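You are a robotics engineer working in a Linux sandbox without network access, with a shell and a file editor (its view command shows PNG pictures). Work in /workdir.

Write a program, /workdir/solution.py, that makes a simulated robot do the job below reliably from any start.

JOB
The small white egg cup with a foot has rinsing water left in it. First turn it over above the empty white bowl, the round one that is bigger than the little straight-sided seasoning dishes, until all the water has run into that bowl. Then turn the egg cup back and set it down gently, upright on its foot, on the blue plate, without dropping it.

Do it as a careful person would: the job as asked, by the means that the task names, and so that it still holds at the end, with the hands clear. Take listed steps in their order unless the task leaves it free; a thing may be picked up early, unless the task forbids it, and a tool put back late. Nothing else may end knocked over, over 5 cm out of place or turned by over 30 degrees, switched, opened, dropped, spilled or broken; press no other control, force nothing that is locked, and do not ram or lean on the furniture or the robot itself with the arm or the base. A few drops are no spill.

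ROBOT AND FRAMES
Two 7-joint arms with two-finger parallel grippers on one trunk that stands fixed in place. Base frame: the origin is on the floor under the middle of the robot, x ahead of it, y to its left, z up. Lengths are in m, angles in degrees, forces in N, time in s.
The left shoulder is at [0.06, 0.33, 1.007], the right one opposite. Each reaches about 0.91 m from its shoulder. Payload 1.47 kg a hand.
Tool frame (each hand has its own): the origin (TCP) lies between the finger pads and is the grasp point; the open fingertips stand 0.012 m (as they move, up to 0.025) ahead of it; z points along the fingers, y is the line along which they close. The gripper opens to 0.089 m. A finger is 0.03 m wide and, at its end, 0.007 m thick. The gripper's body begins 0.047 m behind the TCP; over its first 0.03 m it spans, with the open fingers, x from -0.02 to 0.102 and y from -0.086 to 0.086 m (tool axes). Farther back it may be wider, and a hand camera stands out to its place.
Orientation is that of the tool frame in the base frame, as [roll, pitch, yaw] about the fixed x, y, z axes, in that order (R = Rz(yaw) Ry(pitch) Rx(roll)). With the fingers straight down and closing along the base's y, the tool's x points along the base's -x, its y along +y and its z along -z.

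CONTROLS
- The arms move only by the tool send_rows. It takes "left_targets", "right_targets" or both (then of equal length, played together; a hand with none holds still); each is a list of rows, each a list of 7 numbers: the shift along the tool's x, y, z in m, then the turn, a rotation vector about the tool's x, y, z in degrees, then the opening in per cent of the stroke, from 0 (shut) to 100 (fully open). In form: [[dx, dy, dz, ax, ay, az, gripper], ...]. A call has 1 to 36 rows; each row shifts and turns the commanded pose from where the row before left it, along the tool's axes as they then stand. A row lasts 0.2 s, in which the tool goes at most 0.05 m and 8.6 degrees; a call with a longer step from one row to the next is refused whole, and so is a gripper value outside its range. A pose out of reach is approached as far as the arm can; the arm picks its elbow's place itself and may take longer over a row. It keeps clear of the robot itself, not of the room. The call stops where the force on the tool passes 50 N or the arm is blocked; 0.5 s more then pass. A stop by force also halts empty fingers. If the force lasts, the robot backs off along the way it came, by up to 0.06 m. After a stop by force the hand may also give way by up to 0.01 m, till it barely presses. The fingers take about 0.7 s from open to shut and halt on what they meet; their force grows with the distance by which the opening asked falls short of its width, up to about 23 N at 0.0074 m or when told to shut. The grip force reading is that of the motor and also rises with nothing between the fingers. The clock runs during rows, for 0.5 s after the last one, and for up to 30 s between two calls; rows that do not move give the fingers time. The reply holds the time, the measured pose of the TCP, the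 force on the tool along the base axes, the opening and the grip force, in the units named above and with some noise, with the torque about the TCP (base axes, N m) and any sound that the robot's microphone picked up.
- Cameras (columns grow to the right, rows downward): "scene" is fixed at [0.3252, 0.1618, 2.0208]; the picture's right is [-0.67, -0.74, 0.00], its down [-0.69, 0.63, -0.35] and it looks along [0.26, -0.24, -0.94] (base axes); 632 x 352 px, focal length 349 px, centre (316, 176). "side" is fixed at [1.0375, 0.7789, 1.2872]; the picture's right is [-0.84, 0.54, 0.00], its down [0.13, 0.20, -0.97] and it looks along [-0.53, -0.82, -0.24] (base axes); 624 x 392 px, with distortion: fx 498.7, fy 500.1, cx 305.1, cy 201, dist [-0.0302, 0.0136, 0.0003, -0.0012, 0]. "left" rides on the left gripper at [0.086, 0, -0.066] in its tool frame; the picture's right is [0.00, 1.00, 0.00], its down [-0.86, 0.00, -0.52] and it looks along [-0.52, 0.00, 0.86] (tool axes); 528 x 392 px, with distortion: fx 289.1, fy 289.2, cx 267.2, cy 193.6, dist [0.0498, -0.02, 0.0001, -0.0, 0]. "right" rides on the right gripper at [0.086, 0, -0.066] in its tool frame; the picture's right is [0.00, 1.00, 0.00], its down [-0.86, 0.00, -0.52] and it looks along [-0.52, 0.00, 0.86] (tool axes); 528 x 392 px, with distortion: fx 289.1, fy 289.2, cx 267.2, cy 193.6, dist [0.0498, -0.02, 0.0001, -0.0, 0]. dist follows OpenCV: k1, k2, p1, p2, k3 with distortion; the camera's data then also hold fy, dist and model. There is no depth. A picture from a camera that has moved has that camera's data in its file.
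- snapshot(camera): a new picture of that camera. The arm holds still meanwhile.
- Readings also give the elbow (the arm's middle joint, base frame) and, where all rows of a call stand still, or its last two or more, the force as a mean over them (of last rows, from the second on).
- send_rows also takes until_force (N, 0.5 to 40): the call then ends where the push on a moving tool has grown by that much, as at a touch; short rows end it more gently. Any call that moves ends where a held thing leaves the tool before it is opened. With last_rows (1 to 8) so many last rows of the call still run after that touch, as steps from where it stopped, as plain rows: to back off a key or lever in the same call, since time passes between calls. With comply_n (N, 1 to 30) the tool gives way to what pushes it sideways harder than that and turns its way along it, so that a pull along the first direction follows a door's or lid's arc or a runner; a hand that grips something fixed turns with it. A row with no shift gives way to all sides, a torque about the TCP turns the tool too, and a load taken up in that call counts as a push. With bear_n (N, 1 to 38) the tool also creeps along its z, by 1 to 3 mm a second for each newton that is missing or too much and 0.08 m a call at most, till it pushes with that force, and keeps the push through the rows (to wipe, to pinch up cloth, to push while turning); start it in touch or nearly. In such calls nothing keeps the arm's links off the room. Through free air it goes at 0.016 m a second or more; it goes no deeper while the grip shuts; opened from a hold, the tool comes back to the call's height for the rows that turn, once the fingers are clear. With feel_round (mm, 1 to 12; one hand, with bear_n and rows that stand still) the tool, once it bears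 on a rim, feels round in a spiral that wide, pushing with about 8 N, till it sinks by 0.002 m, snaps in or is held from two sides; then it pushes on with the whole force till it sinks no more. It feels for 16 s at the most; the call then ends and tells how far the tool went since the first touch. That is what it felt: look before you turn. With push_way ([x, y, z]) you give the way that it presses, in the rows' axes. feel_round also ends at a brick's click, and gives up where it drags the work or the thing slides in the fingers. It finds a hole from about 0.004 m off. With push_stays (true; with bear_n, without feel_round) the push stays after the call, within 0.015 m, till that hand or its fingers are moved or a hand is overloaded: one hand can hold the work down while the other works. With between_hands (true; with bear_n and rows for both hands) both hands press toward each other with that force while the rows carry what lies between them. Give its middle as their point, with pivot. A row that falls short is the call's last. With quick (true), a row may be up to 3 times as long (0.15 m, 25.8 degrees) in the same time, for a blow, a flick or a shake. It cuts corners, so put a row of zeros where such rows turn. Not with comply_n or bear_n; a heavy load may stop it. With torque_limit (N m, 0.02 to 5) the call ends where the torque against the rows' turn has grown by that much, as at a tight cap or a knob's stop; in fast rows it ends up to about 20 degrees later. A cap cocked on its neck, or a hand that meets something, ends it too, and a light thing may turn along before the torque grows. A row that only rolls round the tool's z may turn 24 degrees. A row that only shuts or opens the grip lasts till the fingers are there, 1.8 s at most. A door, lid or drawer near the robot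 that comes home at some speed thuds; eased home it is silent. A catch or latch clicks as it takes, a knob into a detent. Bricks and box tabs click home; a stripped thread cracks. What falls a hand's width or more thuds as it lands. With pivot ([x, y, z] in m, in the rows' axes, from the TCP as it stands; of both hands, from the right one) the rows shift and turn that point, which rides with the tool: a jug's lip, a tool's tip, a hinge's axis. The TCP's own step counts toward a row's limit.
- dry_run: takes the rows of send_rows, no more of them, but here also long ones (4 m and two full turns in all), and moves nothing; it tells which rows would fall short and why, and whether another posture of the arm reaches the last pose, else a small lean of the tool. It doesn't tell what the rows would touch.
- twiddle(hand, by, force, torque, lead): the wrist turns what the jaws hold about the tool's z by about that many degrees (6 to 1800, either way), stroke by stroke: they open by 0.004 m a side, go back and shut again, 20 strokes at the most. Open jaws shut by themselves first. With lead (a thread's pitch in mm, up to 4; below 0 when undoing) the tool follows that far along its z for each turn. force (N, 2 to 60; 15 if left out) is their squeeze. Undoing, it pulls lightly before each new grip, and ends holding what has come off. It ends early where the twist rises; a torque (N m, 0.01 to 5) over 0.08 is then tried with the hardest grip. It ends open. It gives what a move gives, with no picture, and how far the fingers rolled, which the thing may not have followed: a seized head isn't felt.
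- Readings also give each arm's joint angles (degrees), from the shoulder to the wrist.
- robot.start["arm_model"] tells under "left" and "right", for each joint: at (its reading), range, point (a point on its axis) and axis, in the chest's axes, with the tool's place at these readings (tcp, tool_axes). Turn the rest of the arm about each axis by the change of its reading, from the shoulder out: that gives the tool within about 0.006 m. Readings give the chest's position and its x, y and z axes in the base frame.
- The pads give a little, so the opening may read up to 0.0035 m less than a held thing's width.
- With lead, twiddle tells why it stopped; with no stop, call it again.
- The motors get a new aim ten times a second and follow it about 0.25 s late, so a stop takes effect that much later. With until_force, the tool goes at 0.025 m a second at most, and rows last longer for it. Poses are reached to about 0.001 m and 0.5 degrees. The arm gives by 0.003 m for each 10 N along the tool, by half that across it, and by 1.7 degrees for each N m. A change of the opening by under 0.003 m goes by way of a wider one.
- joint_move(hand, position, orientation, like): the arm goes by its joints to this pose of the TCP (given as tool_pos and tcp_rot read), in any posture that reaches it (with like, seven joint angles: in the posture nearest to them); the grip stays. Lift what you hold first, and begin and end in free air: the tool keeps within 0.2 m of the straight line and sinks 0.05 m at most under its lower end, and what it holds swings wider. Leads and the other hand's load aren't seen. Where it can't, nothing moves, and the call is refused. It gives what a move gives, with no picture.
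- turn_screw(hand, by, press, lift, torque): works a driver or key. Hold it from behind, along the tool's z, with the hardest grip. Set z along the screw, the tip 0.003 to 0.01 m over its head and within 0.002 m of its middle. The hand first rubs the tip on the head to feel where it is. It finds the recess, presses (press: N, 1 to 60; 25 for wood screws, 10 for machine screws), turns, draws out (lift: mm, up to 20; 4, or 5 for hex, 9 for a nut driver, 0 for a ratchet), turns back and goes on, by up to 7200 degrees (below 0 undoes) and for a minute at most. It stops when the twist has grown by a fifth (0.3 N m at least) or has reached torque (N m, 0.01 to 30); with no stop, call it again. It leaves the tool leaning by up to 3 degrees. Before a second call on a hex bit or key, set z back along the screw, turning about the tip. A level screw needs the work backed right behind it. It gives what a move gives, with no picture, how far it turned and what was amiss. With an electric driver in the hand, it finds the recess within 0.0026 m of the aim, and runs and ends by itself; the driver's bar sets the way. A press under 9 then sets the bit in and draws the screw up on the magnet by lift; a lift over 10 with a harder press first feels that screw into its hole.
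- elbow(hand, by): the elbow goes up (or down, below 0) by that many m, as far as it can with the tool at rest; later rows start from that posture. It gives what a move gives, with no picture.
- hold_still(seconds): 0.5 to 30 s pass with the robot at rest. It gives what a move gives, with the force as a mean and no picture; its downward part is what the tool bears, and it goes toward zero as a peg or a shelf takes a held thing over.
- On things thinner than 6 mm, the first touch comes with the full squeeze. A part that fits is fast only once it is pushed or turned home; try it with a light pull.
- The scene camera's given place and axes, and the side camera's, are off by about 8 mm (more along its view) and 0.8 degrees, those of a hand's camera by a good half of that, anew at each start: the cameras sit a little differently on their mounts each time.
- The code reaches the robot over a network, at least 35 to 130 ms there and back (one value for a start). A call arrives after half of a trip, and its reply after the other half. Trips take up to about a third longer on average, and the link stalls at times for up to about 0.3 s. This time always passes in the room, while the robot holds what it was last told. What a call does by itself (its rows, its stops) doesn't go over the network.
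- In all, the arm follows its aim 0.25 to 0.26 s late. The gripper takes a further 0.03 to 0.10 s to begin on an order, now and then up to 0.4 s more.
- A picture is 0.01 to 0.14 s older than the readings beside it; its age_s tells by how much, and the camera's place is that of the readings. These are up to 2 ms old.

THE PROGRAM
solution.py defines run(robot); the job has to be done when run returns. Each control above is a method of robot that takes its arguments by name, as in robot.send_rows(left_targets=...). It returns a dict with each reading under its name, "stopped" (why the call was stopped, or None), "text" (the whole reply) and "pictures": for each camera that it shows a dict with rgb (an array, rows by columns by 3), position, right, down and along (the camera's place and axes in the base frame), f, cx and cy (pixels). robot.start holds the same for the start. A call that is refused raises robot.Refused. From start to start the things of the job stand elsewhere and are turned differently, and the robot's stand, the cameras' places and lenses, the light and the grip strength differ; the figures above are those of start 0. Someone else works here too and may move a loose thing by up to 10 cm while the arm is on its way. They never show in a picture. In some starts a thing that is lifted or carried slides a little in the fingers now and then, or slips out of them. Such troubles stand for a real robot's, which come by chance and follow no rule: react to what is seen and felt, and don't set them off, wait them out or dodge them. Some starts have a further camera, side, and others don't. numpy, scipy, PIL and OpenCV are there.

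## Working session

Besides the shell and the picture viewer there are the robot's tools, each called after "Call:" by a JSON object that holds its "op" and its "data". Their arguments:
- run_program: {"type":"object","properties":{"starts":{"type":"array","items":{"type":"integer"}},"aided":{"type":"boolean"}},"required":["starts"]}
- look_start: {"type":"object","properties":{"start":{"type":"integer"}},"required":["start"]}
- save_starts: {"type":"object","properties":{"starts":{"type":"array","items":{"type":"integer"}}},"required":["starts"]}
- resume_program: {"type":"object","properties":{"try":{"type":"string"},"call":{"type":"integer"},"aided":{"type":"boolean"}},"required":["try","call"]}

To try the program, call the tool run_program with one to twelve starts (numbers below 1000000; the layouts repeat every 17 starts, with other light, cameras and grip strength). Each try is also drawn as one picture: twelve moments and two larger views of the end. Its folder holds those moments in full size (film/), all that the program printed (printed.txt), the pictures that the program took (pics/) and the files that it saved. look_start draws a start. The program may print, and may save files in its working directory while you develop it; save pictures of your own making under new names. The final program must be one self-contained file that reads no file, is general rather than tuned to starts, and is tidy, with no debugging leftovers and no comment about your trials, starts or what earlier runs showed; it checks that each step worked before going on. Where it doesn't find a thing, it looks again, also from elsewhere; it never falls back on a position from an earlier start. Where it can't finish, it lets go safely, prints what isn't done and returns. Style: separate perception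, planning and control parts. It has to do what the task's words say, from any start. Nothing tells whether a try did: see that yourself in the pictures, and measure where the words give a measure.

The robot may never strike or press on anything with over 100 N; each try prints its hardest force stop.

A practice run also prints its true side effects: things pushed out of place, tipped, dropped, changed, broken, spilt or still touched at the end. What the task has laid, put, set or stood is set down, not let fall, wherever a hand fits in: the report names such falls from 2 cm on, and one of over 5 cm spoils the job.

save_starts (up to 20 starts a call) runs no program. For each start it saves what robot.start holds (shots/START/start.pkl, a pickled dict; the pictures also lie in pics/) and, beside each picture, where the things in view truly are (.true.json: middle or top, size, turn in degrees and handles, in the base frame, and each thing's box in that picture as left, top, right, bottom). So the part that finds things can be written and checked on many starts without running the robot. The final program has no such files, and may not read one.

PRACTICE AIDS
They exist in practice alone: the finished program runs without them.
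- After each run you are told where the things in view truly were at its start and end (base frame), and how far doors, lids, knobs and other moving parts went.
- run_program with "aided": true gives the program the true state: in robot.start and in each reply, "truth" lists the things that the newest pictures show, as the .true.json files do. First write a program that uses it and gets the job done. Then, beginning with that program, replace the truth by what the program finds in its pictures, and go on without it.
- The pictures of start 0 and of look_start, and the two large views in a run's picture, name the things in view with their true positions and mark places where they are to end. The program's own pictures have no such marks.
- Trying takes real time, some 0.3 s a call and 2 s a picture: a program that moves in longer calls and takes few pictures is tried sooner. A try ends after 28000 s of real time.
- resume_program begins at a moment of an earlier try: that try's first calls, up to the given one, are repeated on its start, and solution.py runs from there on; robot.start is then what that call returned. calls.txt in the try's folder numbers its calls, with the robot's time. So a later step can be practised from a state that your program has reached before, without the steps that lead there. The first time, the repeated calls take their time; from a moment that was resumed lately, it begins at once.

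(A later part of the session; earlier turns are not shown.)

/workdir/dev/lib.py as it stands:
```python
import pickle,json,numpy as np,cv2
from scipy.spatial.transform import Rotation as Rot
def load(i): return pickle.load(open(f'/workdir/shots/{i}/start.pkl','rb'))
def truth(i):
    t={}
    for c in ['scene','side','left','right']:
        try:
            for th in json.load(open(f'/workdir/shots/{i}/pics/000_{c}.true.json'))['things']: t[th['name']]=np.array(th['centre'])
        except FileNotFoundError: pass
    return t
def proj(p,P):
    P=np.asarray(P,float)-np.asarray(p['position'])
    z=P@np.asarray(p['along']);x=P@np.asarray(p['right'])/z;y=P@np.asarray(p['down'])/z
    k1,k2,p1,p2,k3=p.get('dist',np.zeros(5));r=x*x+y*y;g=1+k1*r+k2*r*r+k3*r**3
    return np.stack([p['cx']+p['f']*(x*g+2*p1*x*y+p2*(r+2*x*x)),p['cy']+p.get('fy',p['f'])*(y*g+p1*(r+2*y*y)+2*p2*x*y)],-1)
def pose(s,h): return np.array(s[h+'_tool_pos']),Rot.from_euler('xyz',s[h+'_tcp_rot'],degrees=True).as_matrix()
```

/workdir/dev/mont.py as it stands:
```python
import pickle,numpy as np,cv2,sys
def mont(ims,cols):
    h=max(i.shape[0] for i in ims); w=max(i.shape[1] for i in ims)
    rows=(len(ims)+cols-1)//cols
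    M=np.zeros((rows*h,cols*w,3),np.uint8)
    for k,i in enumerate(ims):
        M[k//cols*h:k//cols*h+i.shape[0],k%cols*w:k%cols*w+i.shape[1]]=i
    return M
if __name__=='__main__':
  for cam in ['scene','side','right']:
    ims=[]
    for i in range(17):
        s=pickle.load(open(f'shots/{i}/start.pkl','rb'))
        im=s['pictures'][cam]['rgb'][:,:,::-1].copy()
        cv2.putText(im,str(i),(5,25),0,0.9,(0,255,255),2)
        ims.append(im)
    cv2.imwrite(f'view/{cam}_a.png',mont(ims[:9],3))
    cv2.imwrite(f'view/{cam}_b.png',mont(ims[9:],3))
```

View /workdir/view/z.png

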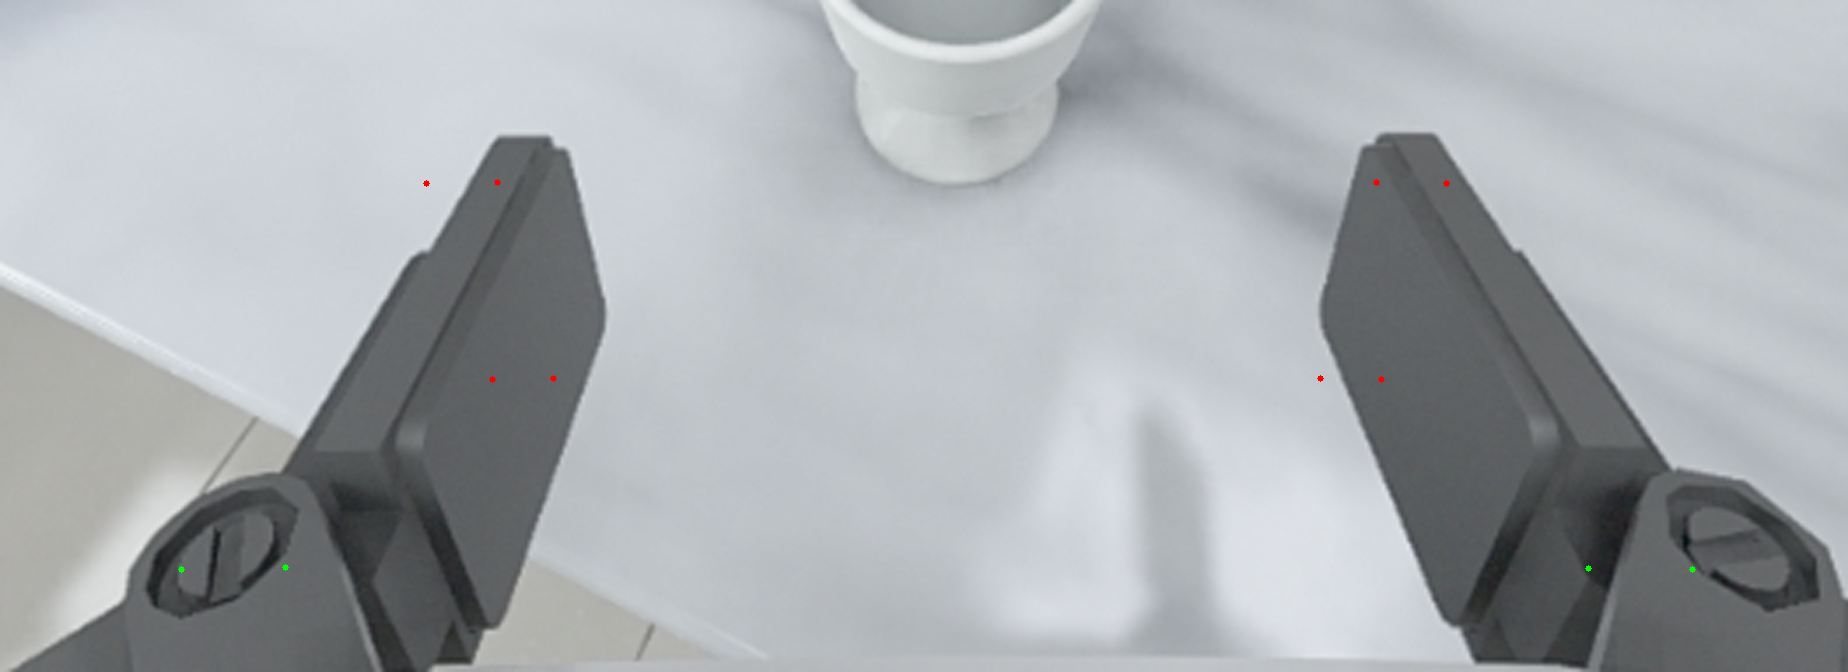

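Call:
{"op": "save_starts", "data": {"starts": [17,18,19,20,21,22,23,24,25,26,27,28,29,30,31,32,33,34,35,36]}}

```text
shots/17: start.pkl, pics/000_scene.true.json, pics/000_right.true.json, pics/000_left.true.json, pics/000_side.true.json
shots/18: start.pkl, pics/000_scene.true.json, pics/000_right.true.json, pics/000_left.true.json, pics/000_side.true.json
shots/19: start.pkl, pics/000_scene.true.json, pics/000_right.true.json, pics/000_left.true.json, pics/000_side.true.json
shots/20: start.pkl, pics/000_scene.true.json, pics/000_right.true.json, pics/000_left.true.json, pics/000_side.true.json
shots/21: start.pkl, pics/000_scene.true.json, pics/000_right.true.json, pics/000_left.true.json, pics/000_side.true.json
shots/22: start.pkl, pics/000_scene.true.json, pics/000_right.true.json, pics/000_left.true.json, pics/000_side.true.json
shots/23: start.pkl, pics/000_scene.true.json, pics/000_right.true.json, pics/000_left.true.json, pics/000_side.true.json
shots/24: start.pkl, pics/000_scene.true.json, pics/000_right.true.json, pics/000_left.true.json, pics/000_side.true.json
shots/25: start.pkl, pics/000_scene.true.json, pics/000_right.true.json, pics/000_left.true.json, pics/000_side.true.json
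shots/26: start.pkl, pics/000_scene.true.json, pics/000_right.true.json, pics/000_left.true.json, pics/000_side.true.json
shots/27: start.pkl, pics/000_scene.true.json, pics/000_right.true.json, pics/000_left.true.json, pics/000_side.true.json
shots/28: start.pkl, pics/000_scene.true.json, pics/000_right.true.json, pics/000_left.true.json, pics/000_side.true.json
shots/29: start.pkl, pics/000_scene.true.json, pics/000_right.true.json, pics/000_left.true.json, pics/000_side.true.json
shots/30: start.pkl, pics/000_scene.true.json, pics/000_right.true.json, pics/000_left.true.json, pics/000_side.true.json
shots/31: start.pkl, pics/000_scene.true.json, pics/000_right.true.json, pics/000_left.true.json, pics/000_side.true.json
shots/32: start.pkl, pics/000_scene.true.json, pics/000_right.true.json, pics/000_left.true.json, pics/000_side.true.json
shots/33: start.pkl, pics/000_scene.true.json, pics/000_right.true.json, pics/000_left.true.json, pics/000_side.true.json
shots/34: start.pkl, pics/000_scene.true.json, pics/000_right.true.json, pics/000_left.true.json, pics/000_side.true.json
shots/35: start.pkl, pics/000_scene.true.json, pics/000_right.true.json, pics/000_left.true.json, pics/000_side.true.json
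shots/36: start.pkl, pics/000_scene.true.json, pics/000_right.true.json, pics/000_left.true.json, pics/000_side.true.json
```

```bash
mkdir -p /workdir/src; cd /workdir/src; cat > a_head.py <<'E'
"""Empty the egg cup into the white bowl, then stand it on the blue plate.

The cup is taken from the side with the fingers pitched down, turned over
about the part of its lip that faces away from the hand, and set down by
touch. Lengths are in m and angles in degrees, in the robot's base frame.
"""
from collections import namedtuple
from itertools import product

import cv2
import numpy as np
from scipy.spatial.transform import Rotation

# =============================================================================
# Dimensions and geometry
# =============================================================================

UP = np.array([0.0, 0.0, 1.0])
COUNTER = 0.90                      # height of the worktop

# A round dish. Its edges are (radius, height, sign): sign is +1 where the
# channel rises outward, -1 where it falls and 0 where it may do either.
Dish = namedtuple("Dish", "name radius height channel edges")
CUP = Dish("egg cup", 0.025, 0.062, "grey", ((0.0207, 0.0605, 1), (0.025, 0.0605, 0)))
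BOWL = Dish("bowl", 0.0625, 0.055, "grey", ((0.058, 0.054, 1), (0.062, 0.054, 0)))
PLATE = Dish("plate", 0.135, 0.025, "blue", ((0.134, 0.024, -1),))

CUP_FOOT = 0.021                    # radius of the egg cup's foot
PLATE_FLOOR = 0.006                 # height of the plate's flat middle
STROKE = 0.089                      # full opening of the fingers

# A pose of the tool is [x, y, z, yaw, pitch, roll]. With all three angles zero
# the fingers point ahead and the hand's camera is on top; pitch points them down.
LEVEL_TOOL = np.array([[0.0, 0.0, 1.0], [0.0, -1.0, 0.0], [1.0, 0.0, 0.0]])


def axes_of(pose):
    return Rotation.from_euler("ZYX", pose[3:], degrees=True).as_matrix() @ LEVEL_TOOL


def unit(vector):
    return vector / np.linalg.norm(vector, axis=-1, keepdims=True)


def heading(yaw):
    return np.array([np.cos(np.radians(yaw)), np.sin(np.radians(yaw)), 0.0])


def apart(a, b):
    """Level distance between two places."""
    return float(np.hypot(*(a[:2] - b[:2])))


def spokes(axis, count):
    """Unit vectors spread evenly round an axis."""
    first = unit(np.cross(axis, np.eye(3)[np.argmin(np.abs(axis))]))
    angles = np.linspace(0, 2 * np.pi, count, endpoint=False)[:, None]
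    return np.cos(angles) * first + np.sin(angles) * np.cross(axis, first)


def block(*spans):
    """Corners, edge middles and face middles of a box."""
    return np.array(list(product(*(np.linspace(low, high, 3) for low, high in spans))))


BALL = unit(np.array([p for p in product((-1.0, 0.0, 1.0), repeat=3) if any(p)]))


def hand_parts(gap):
    """The gripper as convex point clouds in the tool frame, for a finger gap."""
    inner = gap / 2
    tip = 0.025 - 0.013 * (gap / STROKE) ** 2.5
    parts = [
        block((-0.020, 0.020), (-0.050, 0.050), (-0.080, -0.047)),      # palm
        block((-0.038, 0.038), (-0.045, 0.045), (-0.160, -0.090)),      # body
        block((-0.063, -0.020), (-0.018, 0.018), (-0.120, -0.082)),     # box under the body
        block((0.075, 0.115), (-0.016, 0.016), (-0.098, -0.058)),       # camera
    ]
    for side in (np.array([1, 1, 1]), np.array([1, -1, 1])):
        finger = block((-0.016, 0.016), (inner, inner + 0.011), (tip - 0.045, tip))
        lever = block((-0.016, 0.016), (inner - 0.002, inner + 0.024), (-0.060, tip - 0.036))
        knuckle = block((-0.012, 0.012), (0.040, 0.062 + 0.27 * gap), (-0.090, -0.047))
        parts += [finger * side, lever * side, knuckle * side]
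    return parts


def cup_part(foot, axis):
    """The egg cup as a convex point cloud."""
    around = spokes(axis, 16)
    return foot + np.vstack([CUP_FOOT * around, CUP.radius * around + CUP.height * axis])

E
cat > b_perc.py <<'E'

# =============================================================================
# Perception
# =============================================================================

class View:
    """One picture with its camera, and a mask of the pixels that the robot leaves free."""

    def __init__(self, picture, shift=0.0):
        self.origin = np.asarray(picture["position"], float) + shift
        self.axes = np.array([picture["right"], picture["down"], picture["along"]], float)
        self.focal = np.array([picture["f"], picture.get("fy", picture["f"])])
        self.centre = np.array([picture["cx"], picture["cy"]])
        self.dist = np.asarray(picture.get("dist", np.zeros(5)), float)
        rgb = cv2.GaussianBlur(picture["rgb"].astype(np.float32), (0, 0), 0.6)
        red, blue, top = rgb[..., 0], rgb[..., 2], rgb.max(axis=2)
        self.channels = {
            "grey": rgb.mean(axis=2),
            "blue": 200 * (blue - red) / (blue + red + 30),
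            "lit": np.minimum(top, 110),
            "colour": (top - rgb.min(axis=2)) / (top + 20),
        }
        self.free = np.ones(top.shape, np.float32)
        self.free[[0, 1, -2, -1], :] = self.free[:, [0, 1, -2, -1]] = 0

    def project(self, points):
        local = (points - self.origin) @ self.axes.T
        flat = np.clip(local[..., :2] / np.maximum(local[..., 2:], 1e-3), -1.5, 1.5)
        x, y = flat[..., 0], flat[..., 1]
        k1, k2, p1, p2, k3 = self.dist
        r2 = x * x + y * y
        gain = 1 + r2 * (k1 + r2 * (k2 + r2 * k3))
        bent = np.stack([x * gain + 2 * p1 * x * y + p2 * (r2 + 2 * x * x),
                         y * gain + p1 * (r2 + 2 * y * y) + 2 * p2 * x * y], axis=-1)
        return self.centre + self.focal * np.where(r2[..., None] < 2, bent, flat)

    def hide(self, parts):
        """Mask what these convex point clouds cover."""
        for part in parts:
            ahead = part[(part - self.origin) @ self.axes[2] > 0.03]
            if len(ahead) >= 3:
                hull = cv2.convexHull(self.project(ahead).round().astype(np.int32))
                cv2.fillConvexPoly(self.free, hull, 0)
                cv2.polylines(self.free, [hull], True, 0, 7)
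        return self

    def pixel_size(self, point):
        return np.linalg.norm(point - self.origin) / self.focal[0]


def sample(image, pixels):
    """Values of an image at a two-dimensional array of pixel positions."""
    return cv2.remap(image, pixels.astype(np.float32), None, cv2.INTER_LINEAR)


# ---- search: where on the counter does a dish's rim show? -------------------

CELL = 0.002
GRID = np.stack(np.meshgrid(np.arange(0.36, 1.08, CELL), np.arange(-0.80, 0.72, CELL),
                            indexing="ij"), axis=-1)


def correlate(image, kernel):
    return cv2.filter2D(image.astype(np.float32), -1, (kernel).astype(np.float32),
                        borderType=cv2.BORDER_CONSTANT)


def rim_scores(view, dish, floor):
    """For each cell of GRID, how well the view shows the dish's rim round it (up to 1)."""
    level = np.full(GRID.shape[:2] + (1,), floor + dish.edges[-1][1])
    pixels = view.project(np.concatenate([GRID, level], axis=-1))
    free = cv2.erode(sample(view.free, pixels), np.ones((3, 3)))
    plan = cv2.GaussianBlur(sample(view.channels[dish.channel], pixels), (0, 0), 0.6)
    slope = np.gradient(plan)
    length = np.sqrt(slope[0] ** 2 + slope[1] ** 2 + (8.0 if dish is PLATE else 3.0) ** 2)
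    gx, gy = slope[0] / length * free, slope[1] / length * free

    half = int(dish.radius / CELL) + 4
    dx, dy = np.mgrid[-half:half + 1, -half:half + 1] * CELL
    radius, angle = np.hypot(dx, dy), np.arctan2(dy, dx)
    score = 0.0
    for edge_radius, _, sign in dish.edges:
        ring = np.exp(-0.5 * ((radius - edge_radius) / (0.0008 + 0.012 * dish.radius)) ** 2)
        ring /= ring.sum() * len(dish.edges)
        if sign:
            score += sign * (correlate(gx, ring * np.cos(angle)) + correlate(gy, ring * np.sin(angle)))
        else:
            score += (correlate(gx * gx - gy * gy, ring * np.cos(2 * angle))
                      + correlate(2 * gx * gy, ring * np.sin(2 * angle)))
    if dish is not PLATE:
        disc = (radius < 0.8 * dish.radius) / np.sum(radius < 0.8 * dish.radius)
        coloured = (sample(view.channels["colour"], pixels) > 0.33) * free
        score *= np.clip(1 - 2 * correlate(coloured, disc), 0, 1)
    return score
E
cat > ../dev/build.py <<'E'
import sys,glob
parts=sorted(glob.glob('/workdir/src/[a-y]_*.py'))
txt=''.join(open(p).read() for p in parts)
open('/workdir/dev/core.py','w').write(txt)
if len(sys.argv)>1:
    extra=''.join(open('/workdir/dev/'+a).read() for a in sys.argv[1:] if a!='final')
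    open('/workdir/solution.py','w').write(txt+extra)
E
cd ../dev; python3 build.py; cat > t_search.py <<'E'
from core import *
import lib,time
N={'egg cup':CUP,'dip bowl':BOWL,'dinner plate':PLATE}
res={}
for i in range(37):
    s=lib.load(i);T=lib.truth(i)
    for cam,p in s['pictures'].items():
        v=View(p)
        if cam in('left','right'):
            t,R=lib.pose(s,cam);v.hide([t+q@R.T for q in hand_parts(0.089)])
        for n,d in N.items():
            sc=rim_scores(v,d,COUNTER);dist=np.linalg.norm(GRID-T[n][:2],axis=-1)
            near=np.where(dist<0.05,sc,-1);k=np.unravel_index(near.argmax(),near.shape)
            far=np.where(dist>0.06+(0.05 if d is PLATE else 0),sc,-1);kf=np.unravel_index(far.argmax(),near.shape)
            res.setdefault((n,cam),[]).append((near.max(),far.max(),dist[k],*(GRID[kf]-T['dip bowl'][:2])))
np.set_printoptions(precision=2,suppress=True,linewidth=230)
for k,r in res.items():
    r=np.array(r);print(k,len(r));print(' true ',(r[:,0]*100).astype(int));print(' false',(r[:,1]*100).astype(int));print(' err  ',(r[:,2]*1e3).astype(int))
E
time python3 t_search.py
```

```text
('egg cup', 'scene') 37
 true  [73 80 79 81 82 84 82 59 80 75 67 77 81 74 82 64 80 71 80 77 79 81 82 67 73 81 84 79 59 82 70 77 77 82 62 80 78]
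 false [67 43 41 37 34 42 43 32 38 46 39 61 60 32 38 50 65 54 58 59 59 38 49 61 56 59 38 51 65 56 57 52 56 36 63 42 36]
 err   [14 17  9  4  4 12 17  8  7  6  6 21  5 14  3 10  5 17  5  7  4 14  2 28  9 18 14 17  5 14  5 21 18 29 21 17 10]
('dip bowl', 'scene') 37
 true  [57 64 67 62 71 64 46 65 73 58 63 55 69 71 70 73 52 81 70 75 70 73 63 38 72 65 68 59 50 52 51 84 41 67 39 60 62]
 false [25 36 30 27 26 25 34 23 32 26 21 25 30 26 32 30 24 29 24 37 26 22 24 42 34 25 32 27 30 26 27 25 23 29 37 22 31]
 err   [17 14  8  4  4 13 17  9  7  5  6 20  7 16  4  9  6 19  7  7  1 19  2 23 10 16 15 18  2 13  5 25 13 28 28 13  9]
('dinner plate', 'scene') 37
 true  [89 89 83 72 87 89 89 72 81 71 89 88 88 90 90 90 87 89 88 88 90 86 89 71 85 89 88 87 88 87 88 88 82 89 73 87 89]
 false [13 11 18 23  7  8 24 24 24 20 21 19 10 20 14 12 19 18 13 11  9  7  9 20 18 18 23 21 24 21 16 22 22 19 18  7  8]
 err   [10 13 14  3  4 14 12  7  6  4  8 22  1 15  4 13 12 17  6  8  9 14  3 18  9 19 18 18 10 18  5 26 23 32 15 10 12]
('egg cup', 'right') 37
 true  [69 70 83 64 75 74 75 82 80 43 79 72 80 78 83 65 77 84 74 80 74 65 65 77 70 68 58 73 83 75 72 62 65 78 78 68 72]
 false [43 69 57 47 64 51 43 50 41 48 63 50 55 55 53 69 43 58 50 55 56 51 51 47 52 54 47 47 57 49 46 50 60 58 65 53 49]
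 err   [10  9  7  9  4  9  7  2  7 49  3  7  4  4 10 12  1  7  3  4  7  8  7  4  4 12 47  6  4  5  3  2  0  7 12  3  5]
('dip bowl', 'right') 37
 true  [32 36 42 37 59 62 52 41 62 33 31 37 32 63 34 28 23 27 38 60 40 64 43 50 39 37 40 25 37 35 51 31 50 18 29 43 54]
 false [24 40 44 33 27 36 39 40 38 29 42 43 30 31 28 34 23 32 27 37 30 30 37 38 46 41 32 25 47 24 31 35 43 26 44 31 36]
 err   [ 9 14 48 48  3  8  8 49  6  3 49 48  5  4 48 14  4 49  4  6 47  5  7  8 49 49  5  8 49  3  4  4  1  8 49  4  6]
('dinner plate', 'right') 37
 true  [27 18 22 32 28 53 21 34 21 17 49 29 21 38 24 11 34 22 15 40 27 32 29 27 64 19 21 58 55 64 28 18 20  9 50 34 56]
 false [13 11 12 11 12 11 13 12 12 13 12 11 11 11 12 14 13 13 13 12 13 13 11 13 13 13 12 13 12 12 12 12 13 12 13 14 11]
 err   [12 21  7 17  3  8  4  2 13 12  8  7  8  7  8  8  5  6 10  6 18 10  4  8  7 24  9  9  3  5  3  2  7  2 17  7  2]
('egg cup', 'left') 37
 true  [73 57 87 76 34 70 77 65 36 72 49 29 80 37 77  0 18 54 56 82 82 77 63 73 32 45 81 22 88 29 54 75  0 23 70  9 13]
 false [45 57 64 46 62 57 69 76 69 51 79 55 58 69 60 57 53 63 54 59 54 56 56 54 61 59 57 50 73 46 51 68 51 54 79 54 49]
 err   [ 6  2  7  5  1  6  7  3 49  5  2  9  3  9  6 49  1 10  6  3  7  6 15  1 48  4  5 48  9  3 13  5 26 49 15 47 11]
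('dip bowl', 'left') 37
 true  [42 37 25 38 36 26 15  2 42 35 27  0 21  8 50 10  3 21 47 26 47 34 29 10 29 24 20  3  7 17 24 28 26  5 17 50 51]
 false [36 43 42 38 38 39 25 24 33 30 45 27 36 25 41 35 25 33 44 31 39 40 32 24 35 33 35 32 28 31 25 48 32 28 53 37 32]
 err   [ 4 49 49 47  2  4  8 49  4  5 49 49  6 47  2 49 49 13  1  2  9  7 10 49  6 49 11 48 49 11  9 48 19 49 17 13 10]
('dinner plate', 'left') 37
 true  [67 82 61 74 73 87 61 85 71 60 86 64 75 50 63 42 64 60 80 73 69 67 75 60 88 67 74 87 48 85 66 80 53 70 64 58 72]
 false [ 9 10 10 11 11 10 15 11 10  8 10 11  9 10 10 11  8 10 12 11 12 10  8 10 11 11 12 11 12 11 11 11 12  8 10 11 10]
 err   [ 3  7  7  4  2  6  6  1  8  6 10 10  4  8  6 14  4 10  4  3  3  6 12  2  8  4  4  4  8  2 10  4  9  4 19 14  6]
('egg cup', 'side') 37
 true  [59 70 73 64 77 84 86 81 75 69 69 71 87 73 71 66 80 77 82 79 70 81 66 80 73 65 70 75 72 62 91 85 53 74 81 52 71]
 false [50 62 55 47 56 59 69 60 51 46 67 61 57 61 63 59 52 63 55 62 58 57 66 69 50 74 50 56 62 51 61 67 48 62 75 58 70]
 err   [16 18 18 19 10 10 34 29 15 11 49 11 47  9 10 21  9 17  6  7 18 13  8  2 13  3  6 25 46 19 18  7 15 16  5 31  6]
('dip bowl', 'side') 37
 true  [27 58 60 28 48 30 73 48 46 31  9 24 18 50 73 33 59 54 61 37 38 49 64 65 53 22 65 75 55 38 80 33 27 20 39 39 65]
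 false [55 61 44 32 44 65 44 67 58 53 59 58 65 48 32 51 38 70 43 46 42 52 45 41 41 27 44 42 32 46 36 60 34 64 71 53 45]
 err   [11  7 10 22  9  3 31 30 17 15 49 22 11 15  8 26  5 22  7 11 17 12  5  5  8  2  4 13 20 25 13  7 15 27  6 24  4]
('dinner plate', 'side') 37
 true  [84 73 55 79 67 83 29 64 60 78 60 72 39 74 63 79 48 60 77 67 85 85 51 42 40 24 59 53 36 86 33 74 79 84 86 72 57]
 false [13 13 12 13 14 13 12 13 13 13 15 13 13 12 14 13 15 14 10 16 14 13 15 19 13 18 12 14 16 13 17 14 13 13 14 13 14]
 err   [15  2 10  8 20  5 36 19 14  6 37 10 16  7 18 15 30  6 11  3 12  6  5  7 21 19 16 37 41 14 31  9  8 10  5 20 16]
real	0m29.210s
user	0m28.030s
sys	0m2.059s
```

```bash
cd /workdir/dev; cat > t_rect.py <<'E'
from core import *
import lib
from mont import mont
rows=[]
def crop(v,p,c,z,half,n=120):
    g=np.stack(np.meshgrid(np.linspace(-half,half,n),np.linspace(-half,half,n),indexing='ij'),-1)[::-1,::-1]+c[:2]
    return sample(p['rgb'][:,:,::-1].copy(),v.project(np.concatenate([g,np.full((n,n,1),z)],-1)))
ims=[]
for cam in ['scene','right','side']:
  for n,d,half in [('egg cup',CUP,0.05),('dip bowl',BOWL,0.09)]:
    for false in (0,1):
      if false and cam=='side': continue
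      for i in [0,2,3,6,7,10,11,16,17,23,28,32,33,34]:
        s=lib.load(i);T=lib.truth(i);p=s['pictures'][cam];v=View(p)
        if cam in('left','right'):
            t,R=lib.pose(s,cam);v.hide([t+q@R.T for q in hand_parts(0.089)])
        c=T[n]
        sc=rim_scores(v,d,COUNTER);dist=np.linalg.norm(GRID-c[:2],axis=-1)
        m=np.where(dist>0.06 if false else dist<0.04,sc,-1);c=GRID[np.unravel_index(m.argmax(),m.shape)]
        im=crop(v,p,c,0.9+d.height,half);cv2.putText(im,f'{i}:{m.max():.2f}',(2,12),0,0.45,(0,0,255) if false else (0,130,0),1);ims.append(im)
cv2.imwrite('../view/z.png',mont(ims,14))
E
python3 t_rect.py
```

```text
(no output)
```

View /workdir/view/z.png

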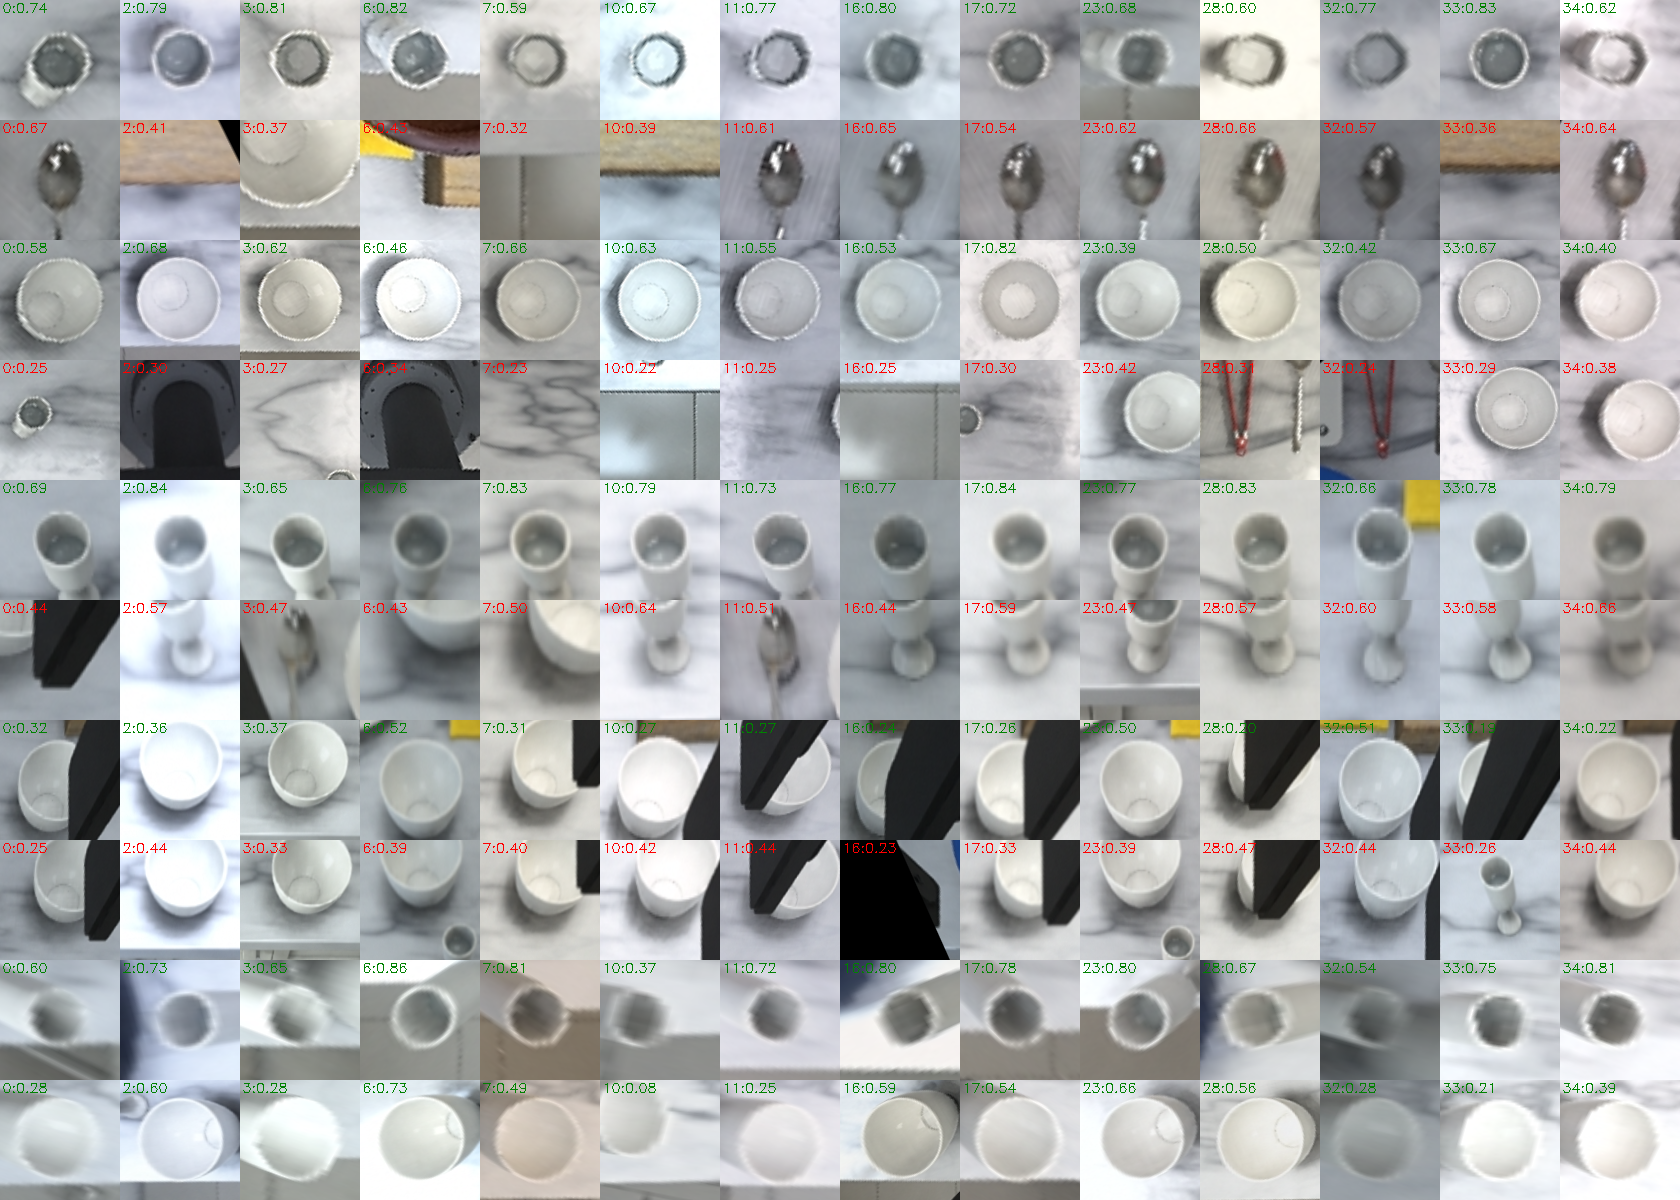

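```bash
cd /workdir/dev; cat > t_search2.py <<'E'
from core import *
import lib,time,sys
def rim_scores(view, dish, floor,sig,eps,rad):
    level = np.full(GRID.shape[:2] + (1,), floor + dish.edges[-1][1])
    pixels = view.project(np.concatenate([GRID, level], axis=-1))
    free = cv2.erode(sample(view.free, pixels), np.ones((3, 3)))
    plan = cv2.GaussianBlur(sample(view.channels[dish.channel], pixels), (0, 0), sig)
    xx,yy,xy=(cv2.Sobel(plan,-1,a,b,ksize=3)/4 for a,b in((0,2),(2,0),(1,1)))
    w=free/np.sqrt(xx**2+yy**2+2*xy**2+eps**2)
    half = int(dish.radius / CELL) + 4
    dx, dy = np.mgrid[-half:half + 1, -half:half + 1] * CELL
    radius, angle = np.hypot(dx, dy), np.arctan2(dy, dx)
    ring = np.exp(-0.5 * ((radius - rad) / 0.001) ** 2);ring/=ring.sum()
    c,s=np.cos(angle),np.sin(angle)
    score=-(correlate(xx*w,ring*c*c)+correlate(yy*w,ring*s*s)+correlate(xy*w,2*ring*c*s))
    if dish is not PLATE:
        disc = (radius < 0.8 * dish.radius) / np.sum(radius < 0.8 * dish.radius)
        coloured = (sample(view.channels["colour"], pixels) > 0.33) * free
        score *= np.clip(1 - 2 * correlate(coloured, disc), 0, 1)
    return score
N={'egg cup':(CUP,0.5,2,0.0235),'dip bowl':(BOWL,0.5,1,0.060),'dinner plate':(PLATE,1.5,2,0.130)}
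res={}
for i in range(37):
    s=lib.load(i);T=lib.truth(i)
    for cam,p in s['pictures'].items():
        v=View(p)
        if cam in('left','right'):
            t,R=lib.pose(s,cam);v.hide([t+q@R.T for q in hand_parts(0.089)])
        for n,(d,*a) in N.items():
            sc=rim_scores(v,d,COUNTER,*a);dist=np.linalg.norm(GRID-T[n][:2],axis=-1)
            near=np.where(dist<0.04,sc,-1);k=np.unravel_index(near.argmax(),near.shape)
            far=np.where(dist>0.05,sc,-1);kf=np.unravel_index(far.argmax(),near.shape)
            res.setdefault((n,cam),[]).append((near.max(),far.max(),dist[k],*(GRID[kf]-T['dip bowl'][:2])))
np.set_printoptions(precision=2,suppress=True,linewidth=230)
for k,r in res.items():
    if k[1]=='left' :continue
    r=np.array(r);print(k,len(r));print(' true ',(r[:,0]*100).astype(int));print(' false',(r[:,1]*100).astype(int));print(' err  ',(r[:,2]*1e3).astype(int))
E
time python3 t_search2.py
```

```text
('egg cup', 'scene') 37
 true  [81 78 84 69 81 86 77 48 89 82 56 40 89 59 81 52 82 86 85 86 87 73 85 88 91 88 88 84 55 88 92 80 59 83 65 72 86]
 false [48 44 41 41 45 51 50 40 41 49 59 49 64 81 42 58 45 77 73 78 52 42 61 51 64 62 60 48 47 48 51 77 49 57 51 45 43]
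 err   [13 16  8  4  4 12 16  8  7  4  6 23  4 16  6 10  7 18  5  6  2 16  2 25  8 17 16 18  5 16  5 22 16 28 19 15  9]
('dip bowl', 'scene') 37
 true  [76 90 83 84 93 86 90 92 88 90 91 82 88 76 91 87 89 30 63 62 77 59 74 83 60 51 86 62 88 87 67 28 89 90 84 77 80]
 false [34 35 39 33 33 32 37 35 36 38 33 35 33 34 32 34 43 36 33 35 34 32 30 36 37 35 34 31 36 33 36 38 38 34 36 33 34]
 err   [17 14  8  4  4 13 17  9  7  5  6 22  7 16  4  9  7 32  5  6  1 19  2 24 12 17 13 18  2 13  5 37 13 28 28 15  9]
('dinner plate', 'scene') 37
 true  [91 91 88 77 85 93 93 76 89 73 93 88 92 94 94 91 87 86 93 81 88 92 92 50 55 90 89 78 87 81 80 89 34 92 61 91 92]
 false [17 15 24 21 13 12 21 24 21 18 15 17 15 21 23 14 16 22 14 13 14 12 16 17 21 15 24 22 18 21 15 18 17 16 18  8 12]
 err   [10 13 14  3  4 14 12  7  6  4  8 22  1 15  4 13 12 17  6  8  9 14  3 18  9 19 18 18 10 18  5 26 24 32 15 10 12]
('egg cup', 'right') 37
 true  [87 85 94 89 84 81 90 89 84 24 90 85 87 90 80 87 85 90 92 89 93 85 87 90 91 88 58 92 84 81 89 68 87 92 92 89 87]
 false [57 44 46 38 60 41 36 53 40 39 52 40 43 50 52 37 45 39 39 42 46 47 36 42 58 49 43 43 45 45 40 41 49 40 43 43 41]
 err   [ 8  9  7  8  4 11  7  2  8 21  2  5  2  4 11  9  1  6  2  4  8  8  7  7  6 11  5  4  5  6  2  4  3  7 12  1  4]
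('dip bowl', 'right') 37
 true  [49 61 93 59 86 71 92 40 85 49 67 14 47 93 46 48 41 46 58 91 67 80 59 94 68 44 62 35 12 52 93 57 79 28 62 92 92]
 false [32 44 46 37 39 39 33 36 32 30 38 34 31 30 29 35 31 34 32 42 38 36 33 33 38 37 35 31 42 29 34 34 38 33 39 31 37]
 err   [ 9 13  8  8  3 10  7  5  6  4  3 11  6  4 12 11  1  4  3  6  3  5  6  8  5 11  3  6 39  5  4  4  1  8  9  4  6]
('dinner plate', 'right') 37
 true  [16 14 22 34 30 53 21 35 22 17 49 26 22 41 26 11 28 20 14 45 10 33 25 29 63 15 20 55 59 66 28 18 19  9 46 37 52]
 false [15 11 15 13 14 15 16 16 15 13 17 13 12 14 15 13 18 14 13 14 15 15 14 15 15 15 14 15 14 15 14 15 16 15 15 17 13]
 err   [12 25  7 14  5  8  6  2 14 12  6  7  8  7  9  8  4  7  8  6 18 10  1  8  6 25 14  6  4  5  3  0  7  2 18  8  2]
('egg cup', 'side') 37
 true  [75 65 83 74 87 82 88 77 87 76 22 86 30 76 86 69 78 82 71 92 86 69 81 93 81 81 73 83 33 82 62 86 64 84 87 58 88]
 false [47 51 51 51 49 54 47 44 47 51 73 47 53 46 49 45 46 53 50 46 51 48 46 58 54 47 57 41 51 56 64 74 42 46 52 46 51]
 err   [17 14 16 16  8 10 32 27 17  9 29 11 39 12 14 21 11 16  4  5 18 13  6  2 10  1  5 23 39 17 16  9 15 13  4 29  4]
('dip bowl', 'side') 37
 true  [62 79 68 70 89 73 27 72 88 65 34 68 18 72 77 65 83 75 90 82 80 74 84 86 84 69 85 50 35 80 52 80 63 70 77 78 88]
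 false [33 56 36 36 36 40 34 33 36 37 47 37 42 33 37 33 37 39 34 37 35 35 32 36 34 32 38 39 42 33 33 37 33 40 35 38 49]
 err   [11  9 12 20  9  9  4 33 17 19 39 16 35 14  6 22  4 22  5  8 21 14  5  5  8  2  3 15 23 23 13 10 18 20  2 22  4]
('dinner plate', 'side') 37
 true  [85 68 51 84 54 90 27 71 60 78 16 72 40 81 53 61 33 65 70 67 88 89 47 39 38 26 50 43 23 85 37 80 86 84 85 59 42]
 false [19 16 14 15 19 14 22 21 15 15 17 18 15 19 34 15 17 18 14 14 16 14 23 23 22 19 20 14 33 19 36 21 15 13 19 15 32]
 err   [15  2 10  8 20  5 39 19 16  6 38 12 15  7 13 15 27  6 10  5 12  6  5  4 21 16 14 35 39 14  9  9  8 10  5 19 16]
real	0m30.009s
user	0m28.946s
sys	0m2.052s
```

```bash
cd /workdir/src; python3 - <<'E'
a=open('a_head.py').read()
i=a.index('# A round dish.');j=a.index('CUP_FOOT =')
a=a[:i]+'''# A round dish: its rim shows in one channel of a picture as a bright ring of
# radius crest, and clutter can match that ring up to the given score.
Dish = namedtuple("Dish", "name radius height channel crest clutter")
CUP = Dish("egg cup", 0.025, 0.062, "grey", 0.0233, 0.50)
BOWL = Dish("bowl", 0.0625, 0.055, "grey", 0.060, 0.32)
PLATE = Dish("plate", 0.135, 0.025, "blue", 0.131, 0.22)

'''+a[j:]
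open('a_head.py','w').write(a)
b=open('b_perc.py').read()
b=b[:b.index('# ---- search')]+'''# ---- search: where does a dish's rim show? ----------------------------------

CELL = 0.002
WORK_AREA = ((0.36, 1.06), (-0.80, 0.72))


def plan_grid(area):
    return np.stack(np.meshgrid(*(np.arange(*span, CELL) for span in area), indexing="ij"), axis=-1)


def rim_evidence(view, dish, grid, floor):
    """For each cell, by how much more than clutter the view shows the dish's rim round it.

    The picture is laid onto the plane of the rim, where the rim is a circle of
    known size. Hidden parts of the circle count neither for nor against it.
    """
    level = np.full(grid.shape[:2] + (1,), floor + dish.height - 0.001)
    pixels = view.project(np.concatenate([grid, level], axis=-1))
    free = cv2.erode(sample(view.free, pixels), np.ones((3, 3)))
    blur, noise = (1.5, 2.5) if dish is PLATE else (0.55, 1.5)
    plan = cv2.GaussianBlur(sample(view.channels[dish.channel], pixels), (0, 0), blur)
    x, y, xx, yy, xy = (cv2.Sobel(plan, -1, *order) / 4
                        for order in ((0, 1), (1, 0), (0, 2), (2, 0), (1, 1)))
    per_bend = free / np.sqrt(xx ** 2 + yy ** 2 + 2 * xy ** 2 + noise ** 2)
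    per_slope = free / (x ** 2 + y ** 2 + (4 * noise) ** 2)

    half = int(1.05 * dish.radius / CELL) + 3
    dx, dy = np.mgrid[-half:half + 1, -half:half + 1] * CELL
    radius, angle = np.hypot(dx, dy), np.arctan2(dy, dx)
    cos, sin = np.cos(angle), np.sin(angle)

    def gather(image, kernel):
        return cv2.filter2D(image.astype(np.float32), -1, kernel.astype(np.float32),
                            borderType=cv2.BORDER_CONSTANT)

    def ring(size):
        weights = np.exp(-0.5 * ((radius - size) / 0.001) ** 2)
        return weights / weights.sum()

    scores = []
    for scale in (1.0,) if dish is CUP else (0.975, 1.0, 1.025):
        crest, edge = ring(scale * dish.crest), ring(scale * dish.radius)
        ridge = -(gather(xx * per_bend, crest * cos ** 2) + gather(yy * per_bend, crest * sin ** 2)
                  + gather(xy * per_bend, 2 * crest * cos * sin))
        border = (gather((x * x - y * y) * per_slope, edge * (cos ** 2 - sin ** 2))
                  + gather(2 * x * y * per_slope, 2 * edge * cos * sin))
        scores.append(0.65 * ridge + 0.35 * border)
    score = np.max(scores, axis=0)
    if dish is not PLATE:
        disc = radius < 0.8 * dish.radius
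        coloured = (sample(view.channels["colour"], pixels) > 0.33) * free
        score *= np.clip(1 - 2 * gather(coloured, disc / disc.sum()), 0, 1)
    return score - dish.clutter * gather(free, ring(dish.crest))


def search(views, dish, area, floor=COUNTER, taken=()):
    """The place in the area where the views best agree on the dish, and their evidence.

    taken lists (dish, place) of other things, inside which it cannot stand.
    """
    grid = plan_grid([(low - dish.radius, high + dish.radius) for low, high in area])
    middle = np.array([*grid.mean(axis=(0, 1)), floor])
    maps = [rim_evidence(view, dish, grid, floor) for view in views]
    errors = [view.error(middle) for view in views]
    total = np.zeros(grid.shape[:2])
    for evidence, error in zip(maps, errors):
        size = 2 * int(2.5 * error / CELL) + 1
        near = cv2.dilate(evidence, cv2.getStructuringElement(cv2.MORPH_ELLIPSE, (size, size)))
        total += np.maximum(near, -0.1)
    for other, place in taken:
        total[np.linalg.norm(grid - place[:2], axis=-1) < other.radius] = -1
    best = grid[np.unravel_index(total.argmax(), total.shape)]

    places, weights = [best], [1e-9]
    for evidence, error in zip(maps, errors):
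        near = np.where(np.linalg.norm(grid - best, axis=-1) < 2.5 * error + 2 * CELL, evidence, 0)
        peak = np.maximum(near - 0.8 * near.max(), 0)
        if near.max() > 0:
            places.append(np.tensordot(peak, grid, 2) / peak.sum())
            weights.append((near.max() / error) ** 2)
    return np.array([*np.average(places, axis=0, weights=weights), floor]), float(total.max())


# ---- fit: where exactly does a known outline lie? ---------------------------

def fit_outline(view, channel, outline, sign, guess, spread, reaches):
    """Move an outline onto the picture's edges.

    outline(values) gives short strokes in space, as pairs of points. sign is 1
    where the channel rises to the strokes' left and 0 where it may also fall.
    Edges are sought within each of the reaches (pixels) in turn. Returns the
    values and the share of the strokes that lie on an edge.
    """
    guess, spread = np.array(guess, float), np.array(spread, float)
    values = guess.copy()
    for reach in reaches:
        strokes = view.project(outline(values))
        middle = strokes.mean(axis=1)
        along = unit(strokes[:, 1] - strokes[:, 0])
        across = along[:, ::-1] * [1, -1]
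        offsets = np.arange(-reach, reach + 0.1, 0.25)
        lines = middle[:, None] + offsets[:, None] * across[:, None]
        rise = sum(side * sample(view.channels[channel], lines + (0.75 * side * across + slide * along)[:, None])
                   for side in (1, -1) for slide in (-1.5, 0, 1.5)) / 3
        rise = (rise if sign else np.abs(rise)) * sample(view.free, lines)
        best = (np.sqrt(np.maximum(rise, 0)) * np.exp(-0.5 * (offsets / reach) ** 2)).argmax(axis=1)
        miss, strength = offsets[best], np.maximum(rise[np.arange(len(best)), best], 0)
        slopes = np.stack([np.sum((view.project(outline(values + 0.01 * step)).mean(axis=1) - middle)
                                  * across, axis=1) / 0.01 for step in np.diag(spread)], axis=1)
        change = np.zeros(len(values))
        for _ in range(6):
            weights = strength / (strength + 4) / (1 + ((miss - slopes @ change) / (0.25 * reach)) ** 2)
            change = np.linalg.solve(slopes.T @ (weights[:, None] * slopes) + np.eye(len(values)),
                                     slopes.T @ (weights * miss) + (guess - values) / spread)
        values = values + change * spread
    return values, float(np.mean((np.abs(miss - slopes @ change) < 1.2) & (strength > 2.5)))


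def open_finger_outline():
    """Strokes along the borders of the open fingers that the hand's camera sees."""
    borders = (((0.0155, 0.0515, 0.0010), (0.0155, 0.0515, 0.0100), 6),
               ((0.0155, 0.0505, 0.0120), (0.0155, 0.0470, 0.0120), 4),
               ((0.0110, 0.0445, 0.0115), (-0.0110, 0.0445, 0.0115), 8),
               ((-0.0150, 0.0445, 0.0070), (-0.0150, 0.0445, -0.0130), 8))
    points = [np.linspace(start, end, count + 1) for start, end, count in borders]
    strokes = np.concatenate([np.stack([p[:-1], p[1:]], axis=1) for p in points])
    return np.concatenate([strokes[:, ::-1], strokes * [1, -1, 1]])


def mount_error(view, tcp, axes):
    """How far a hand's camera sits from its given place (tool axes), told by the open fingers."""
    strokes = open_finger_outline()
    return fit_outline(view, "lit", lambda error: tcp + (strokes - error) @ axes.T, 1,
                       np.zeros(3), np.full(3, 0.005), (40, 30, 16, 8, 4, 3))


def cup_outline(foot, axis):
    """Strokes round the outside of the egg cup's rim."""
    points = foot + (CUP.height - 0.0018) * axis + (CUP.radius - 0.0002) * spokes(axis, 72)
    return np.stack([points, np.roll(points, -1, axis=0)], axis=1)
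'''
b=b.replace('''    def pixel_size(self, point):
        return np.linalg.norm(point - self.origin) / self.focal[0]
''','''    def error(self, point):
        """By about how much the camera misplaces a point."""
        return self.slack * np.linalg.norm(point - self.origin) + 0.001
''').replace('def __init__(self, picture, shift=0.0):\n','def __init__(self, picture, shift=0.0, slack=0.012):\n        self.slack = slack\n')
open('b_perc.py','w').write(b)
E
cd ../dev; python3 build.py; cat > t_fing.py <<'E'
from core import *
import lib
from mont import mont
np.set_printoptions(precision=2,suppress=True,linewidth=230)
def tool_of(p):
    T=np.array([[0,1,0],[-0.8565,0,-0.5161],[-0.5161,0,0.8565]]);R=np.array([p['right'],p['down'],p['along']]).T@T
    return p['position']-R@[0.0863,0,-0.0663],R
if __name__=='__main__':
  E=[];ims=[]
  for i in range(37):
    s=lib.load(i)
    for h in('left','right'):
        p=s['pictures'][h];v=View(p);t,R=tool_of(p)
        e,sup=mount_error(v,t,R);E.append([*e*1e3,sup])
        if len(ims)<6:
            k=2.5;im=cv2.resize((255*(p['rgb'][210:392,80:450,::-1]/255.)**.6).astype(np.uint8),None,fx=k,fy=k,interpolation=cv2.INTER_CUBIC)
            for u in v.project(t+(open_finger_outline()-e)@R.T).mean(1): cv2.circle(im,tuple(((u-[80,210]+.5)*k).astype(int)),2,(0,0,255),-1)
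            ims.append(im)
  E=np.array(E);print(E.mean(0),E.std(0),np.abs(E).max(0));print(np.sort(E[:,3]))
  cv2.imwrite('../view/z.png',mont(ims,2))
E
python3 t_fing.py
```

```text
[-0.17 -0.45  0.96  0.81] [3.47 2.65 4.82 0.08] [ 7.53  7.98 14.08  0.98]
[0.58 0.62 0.63 0.67 0.69 0.69 0.69 0.71 0.71 0.71 0.71 0.71 0.73 0.73 0.73 0.73 0.75 0.75 0.77 0.77 0.77 0.77 0.77 0.77 0.77 0.77 0.77 0.77 0.79 0.79 0.81 0.81 0.81 0.81 0.81 0.81 0.81 0.81 0.81 0.81 0.83 0.83 0.85 0.85 0.85
 0.85 0.85 0.85 0.85 0.85 0.85 0.85 0.85 0.85 0.85 0.85 0.85 0.85 0.85 0.85 0.88 0.88 0.88 0.88 0.9  0.9  0.9  0.92 0.92 0.92 0.94 0.96 0.96 0.98]
```

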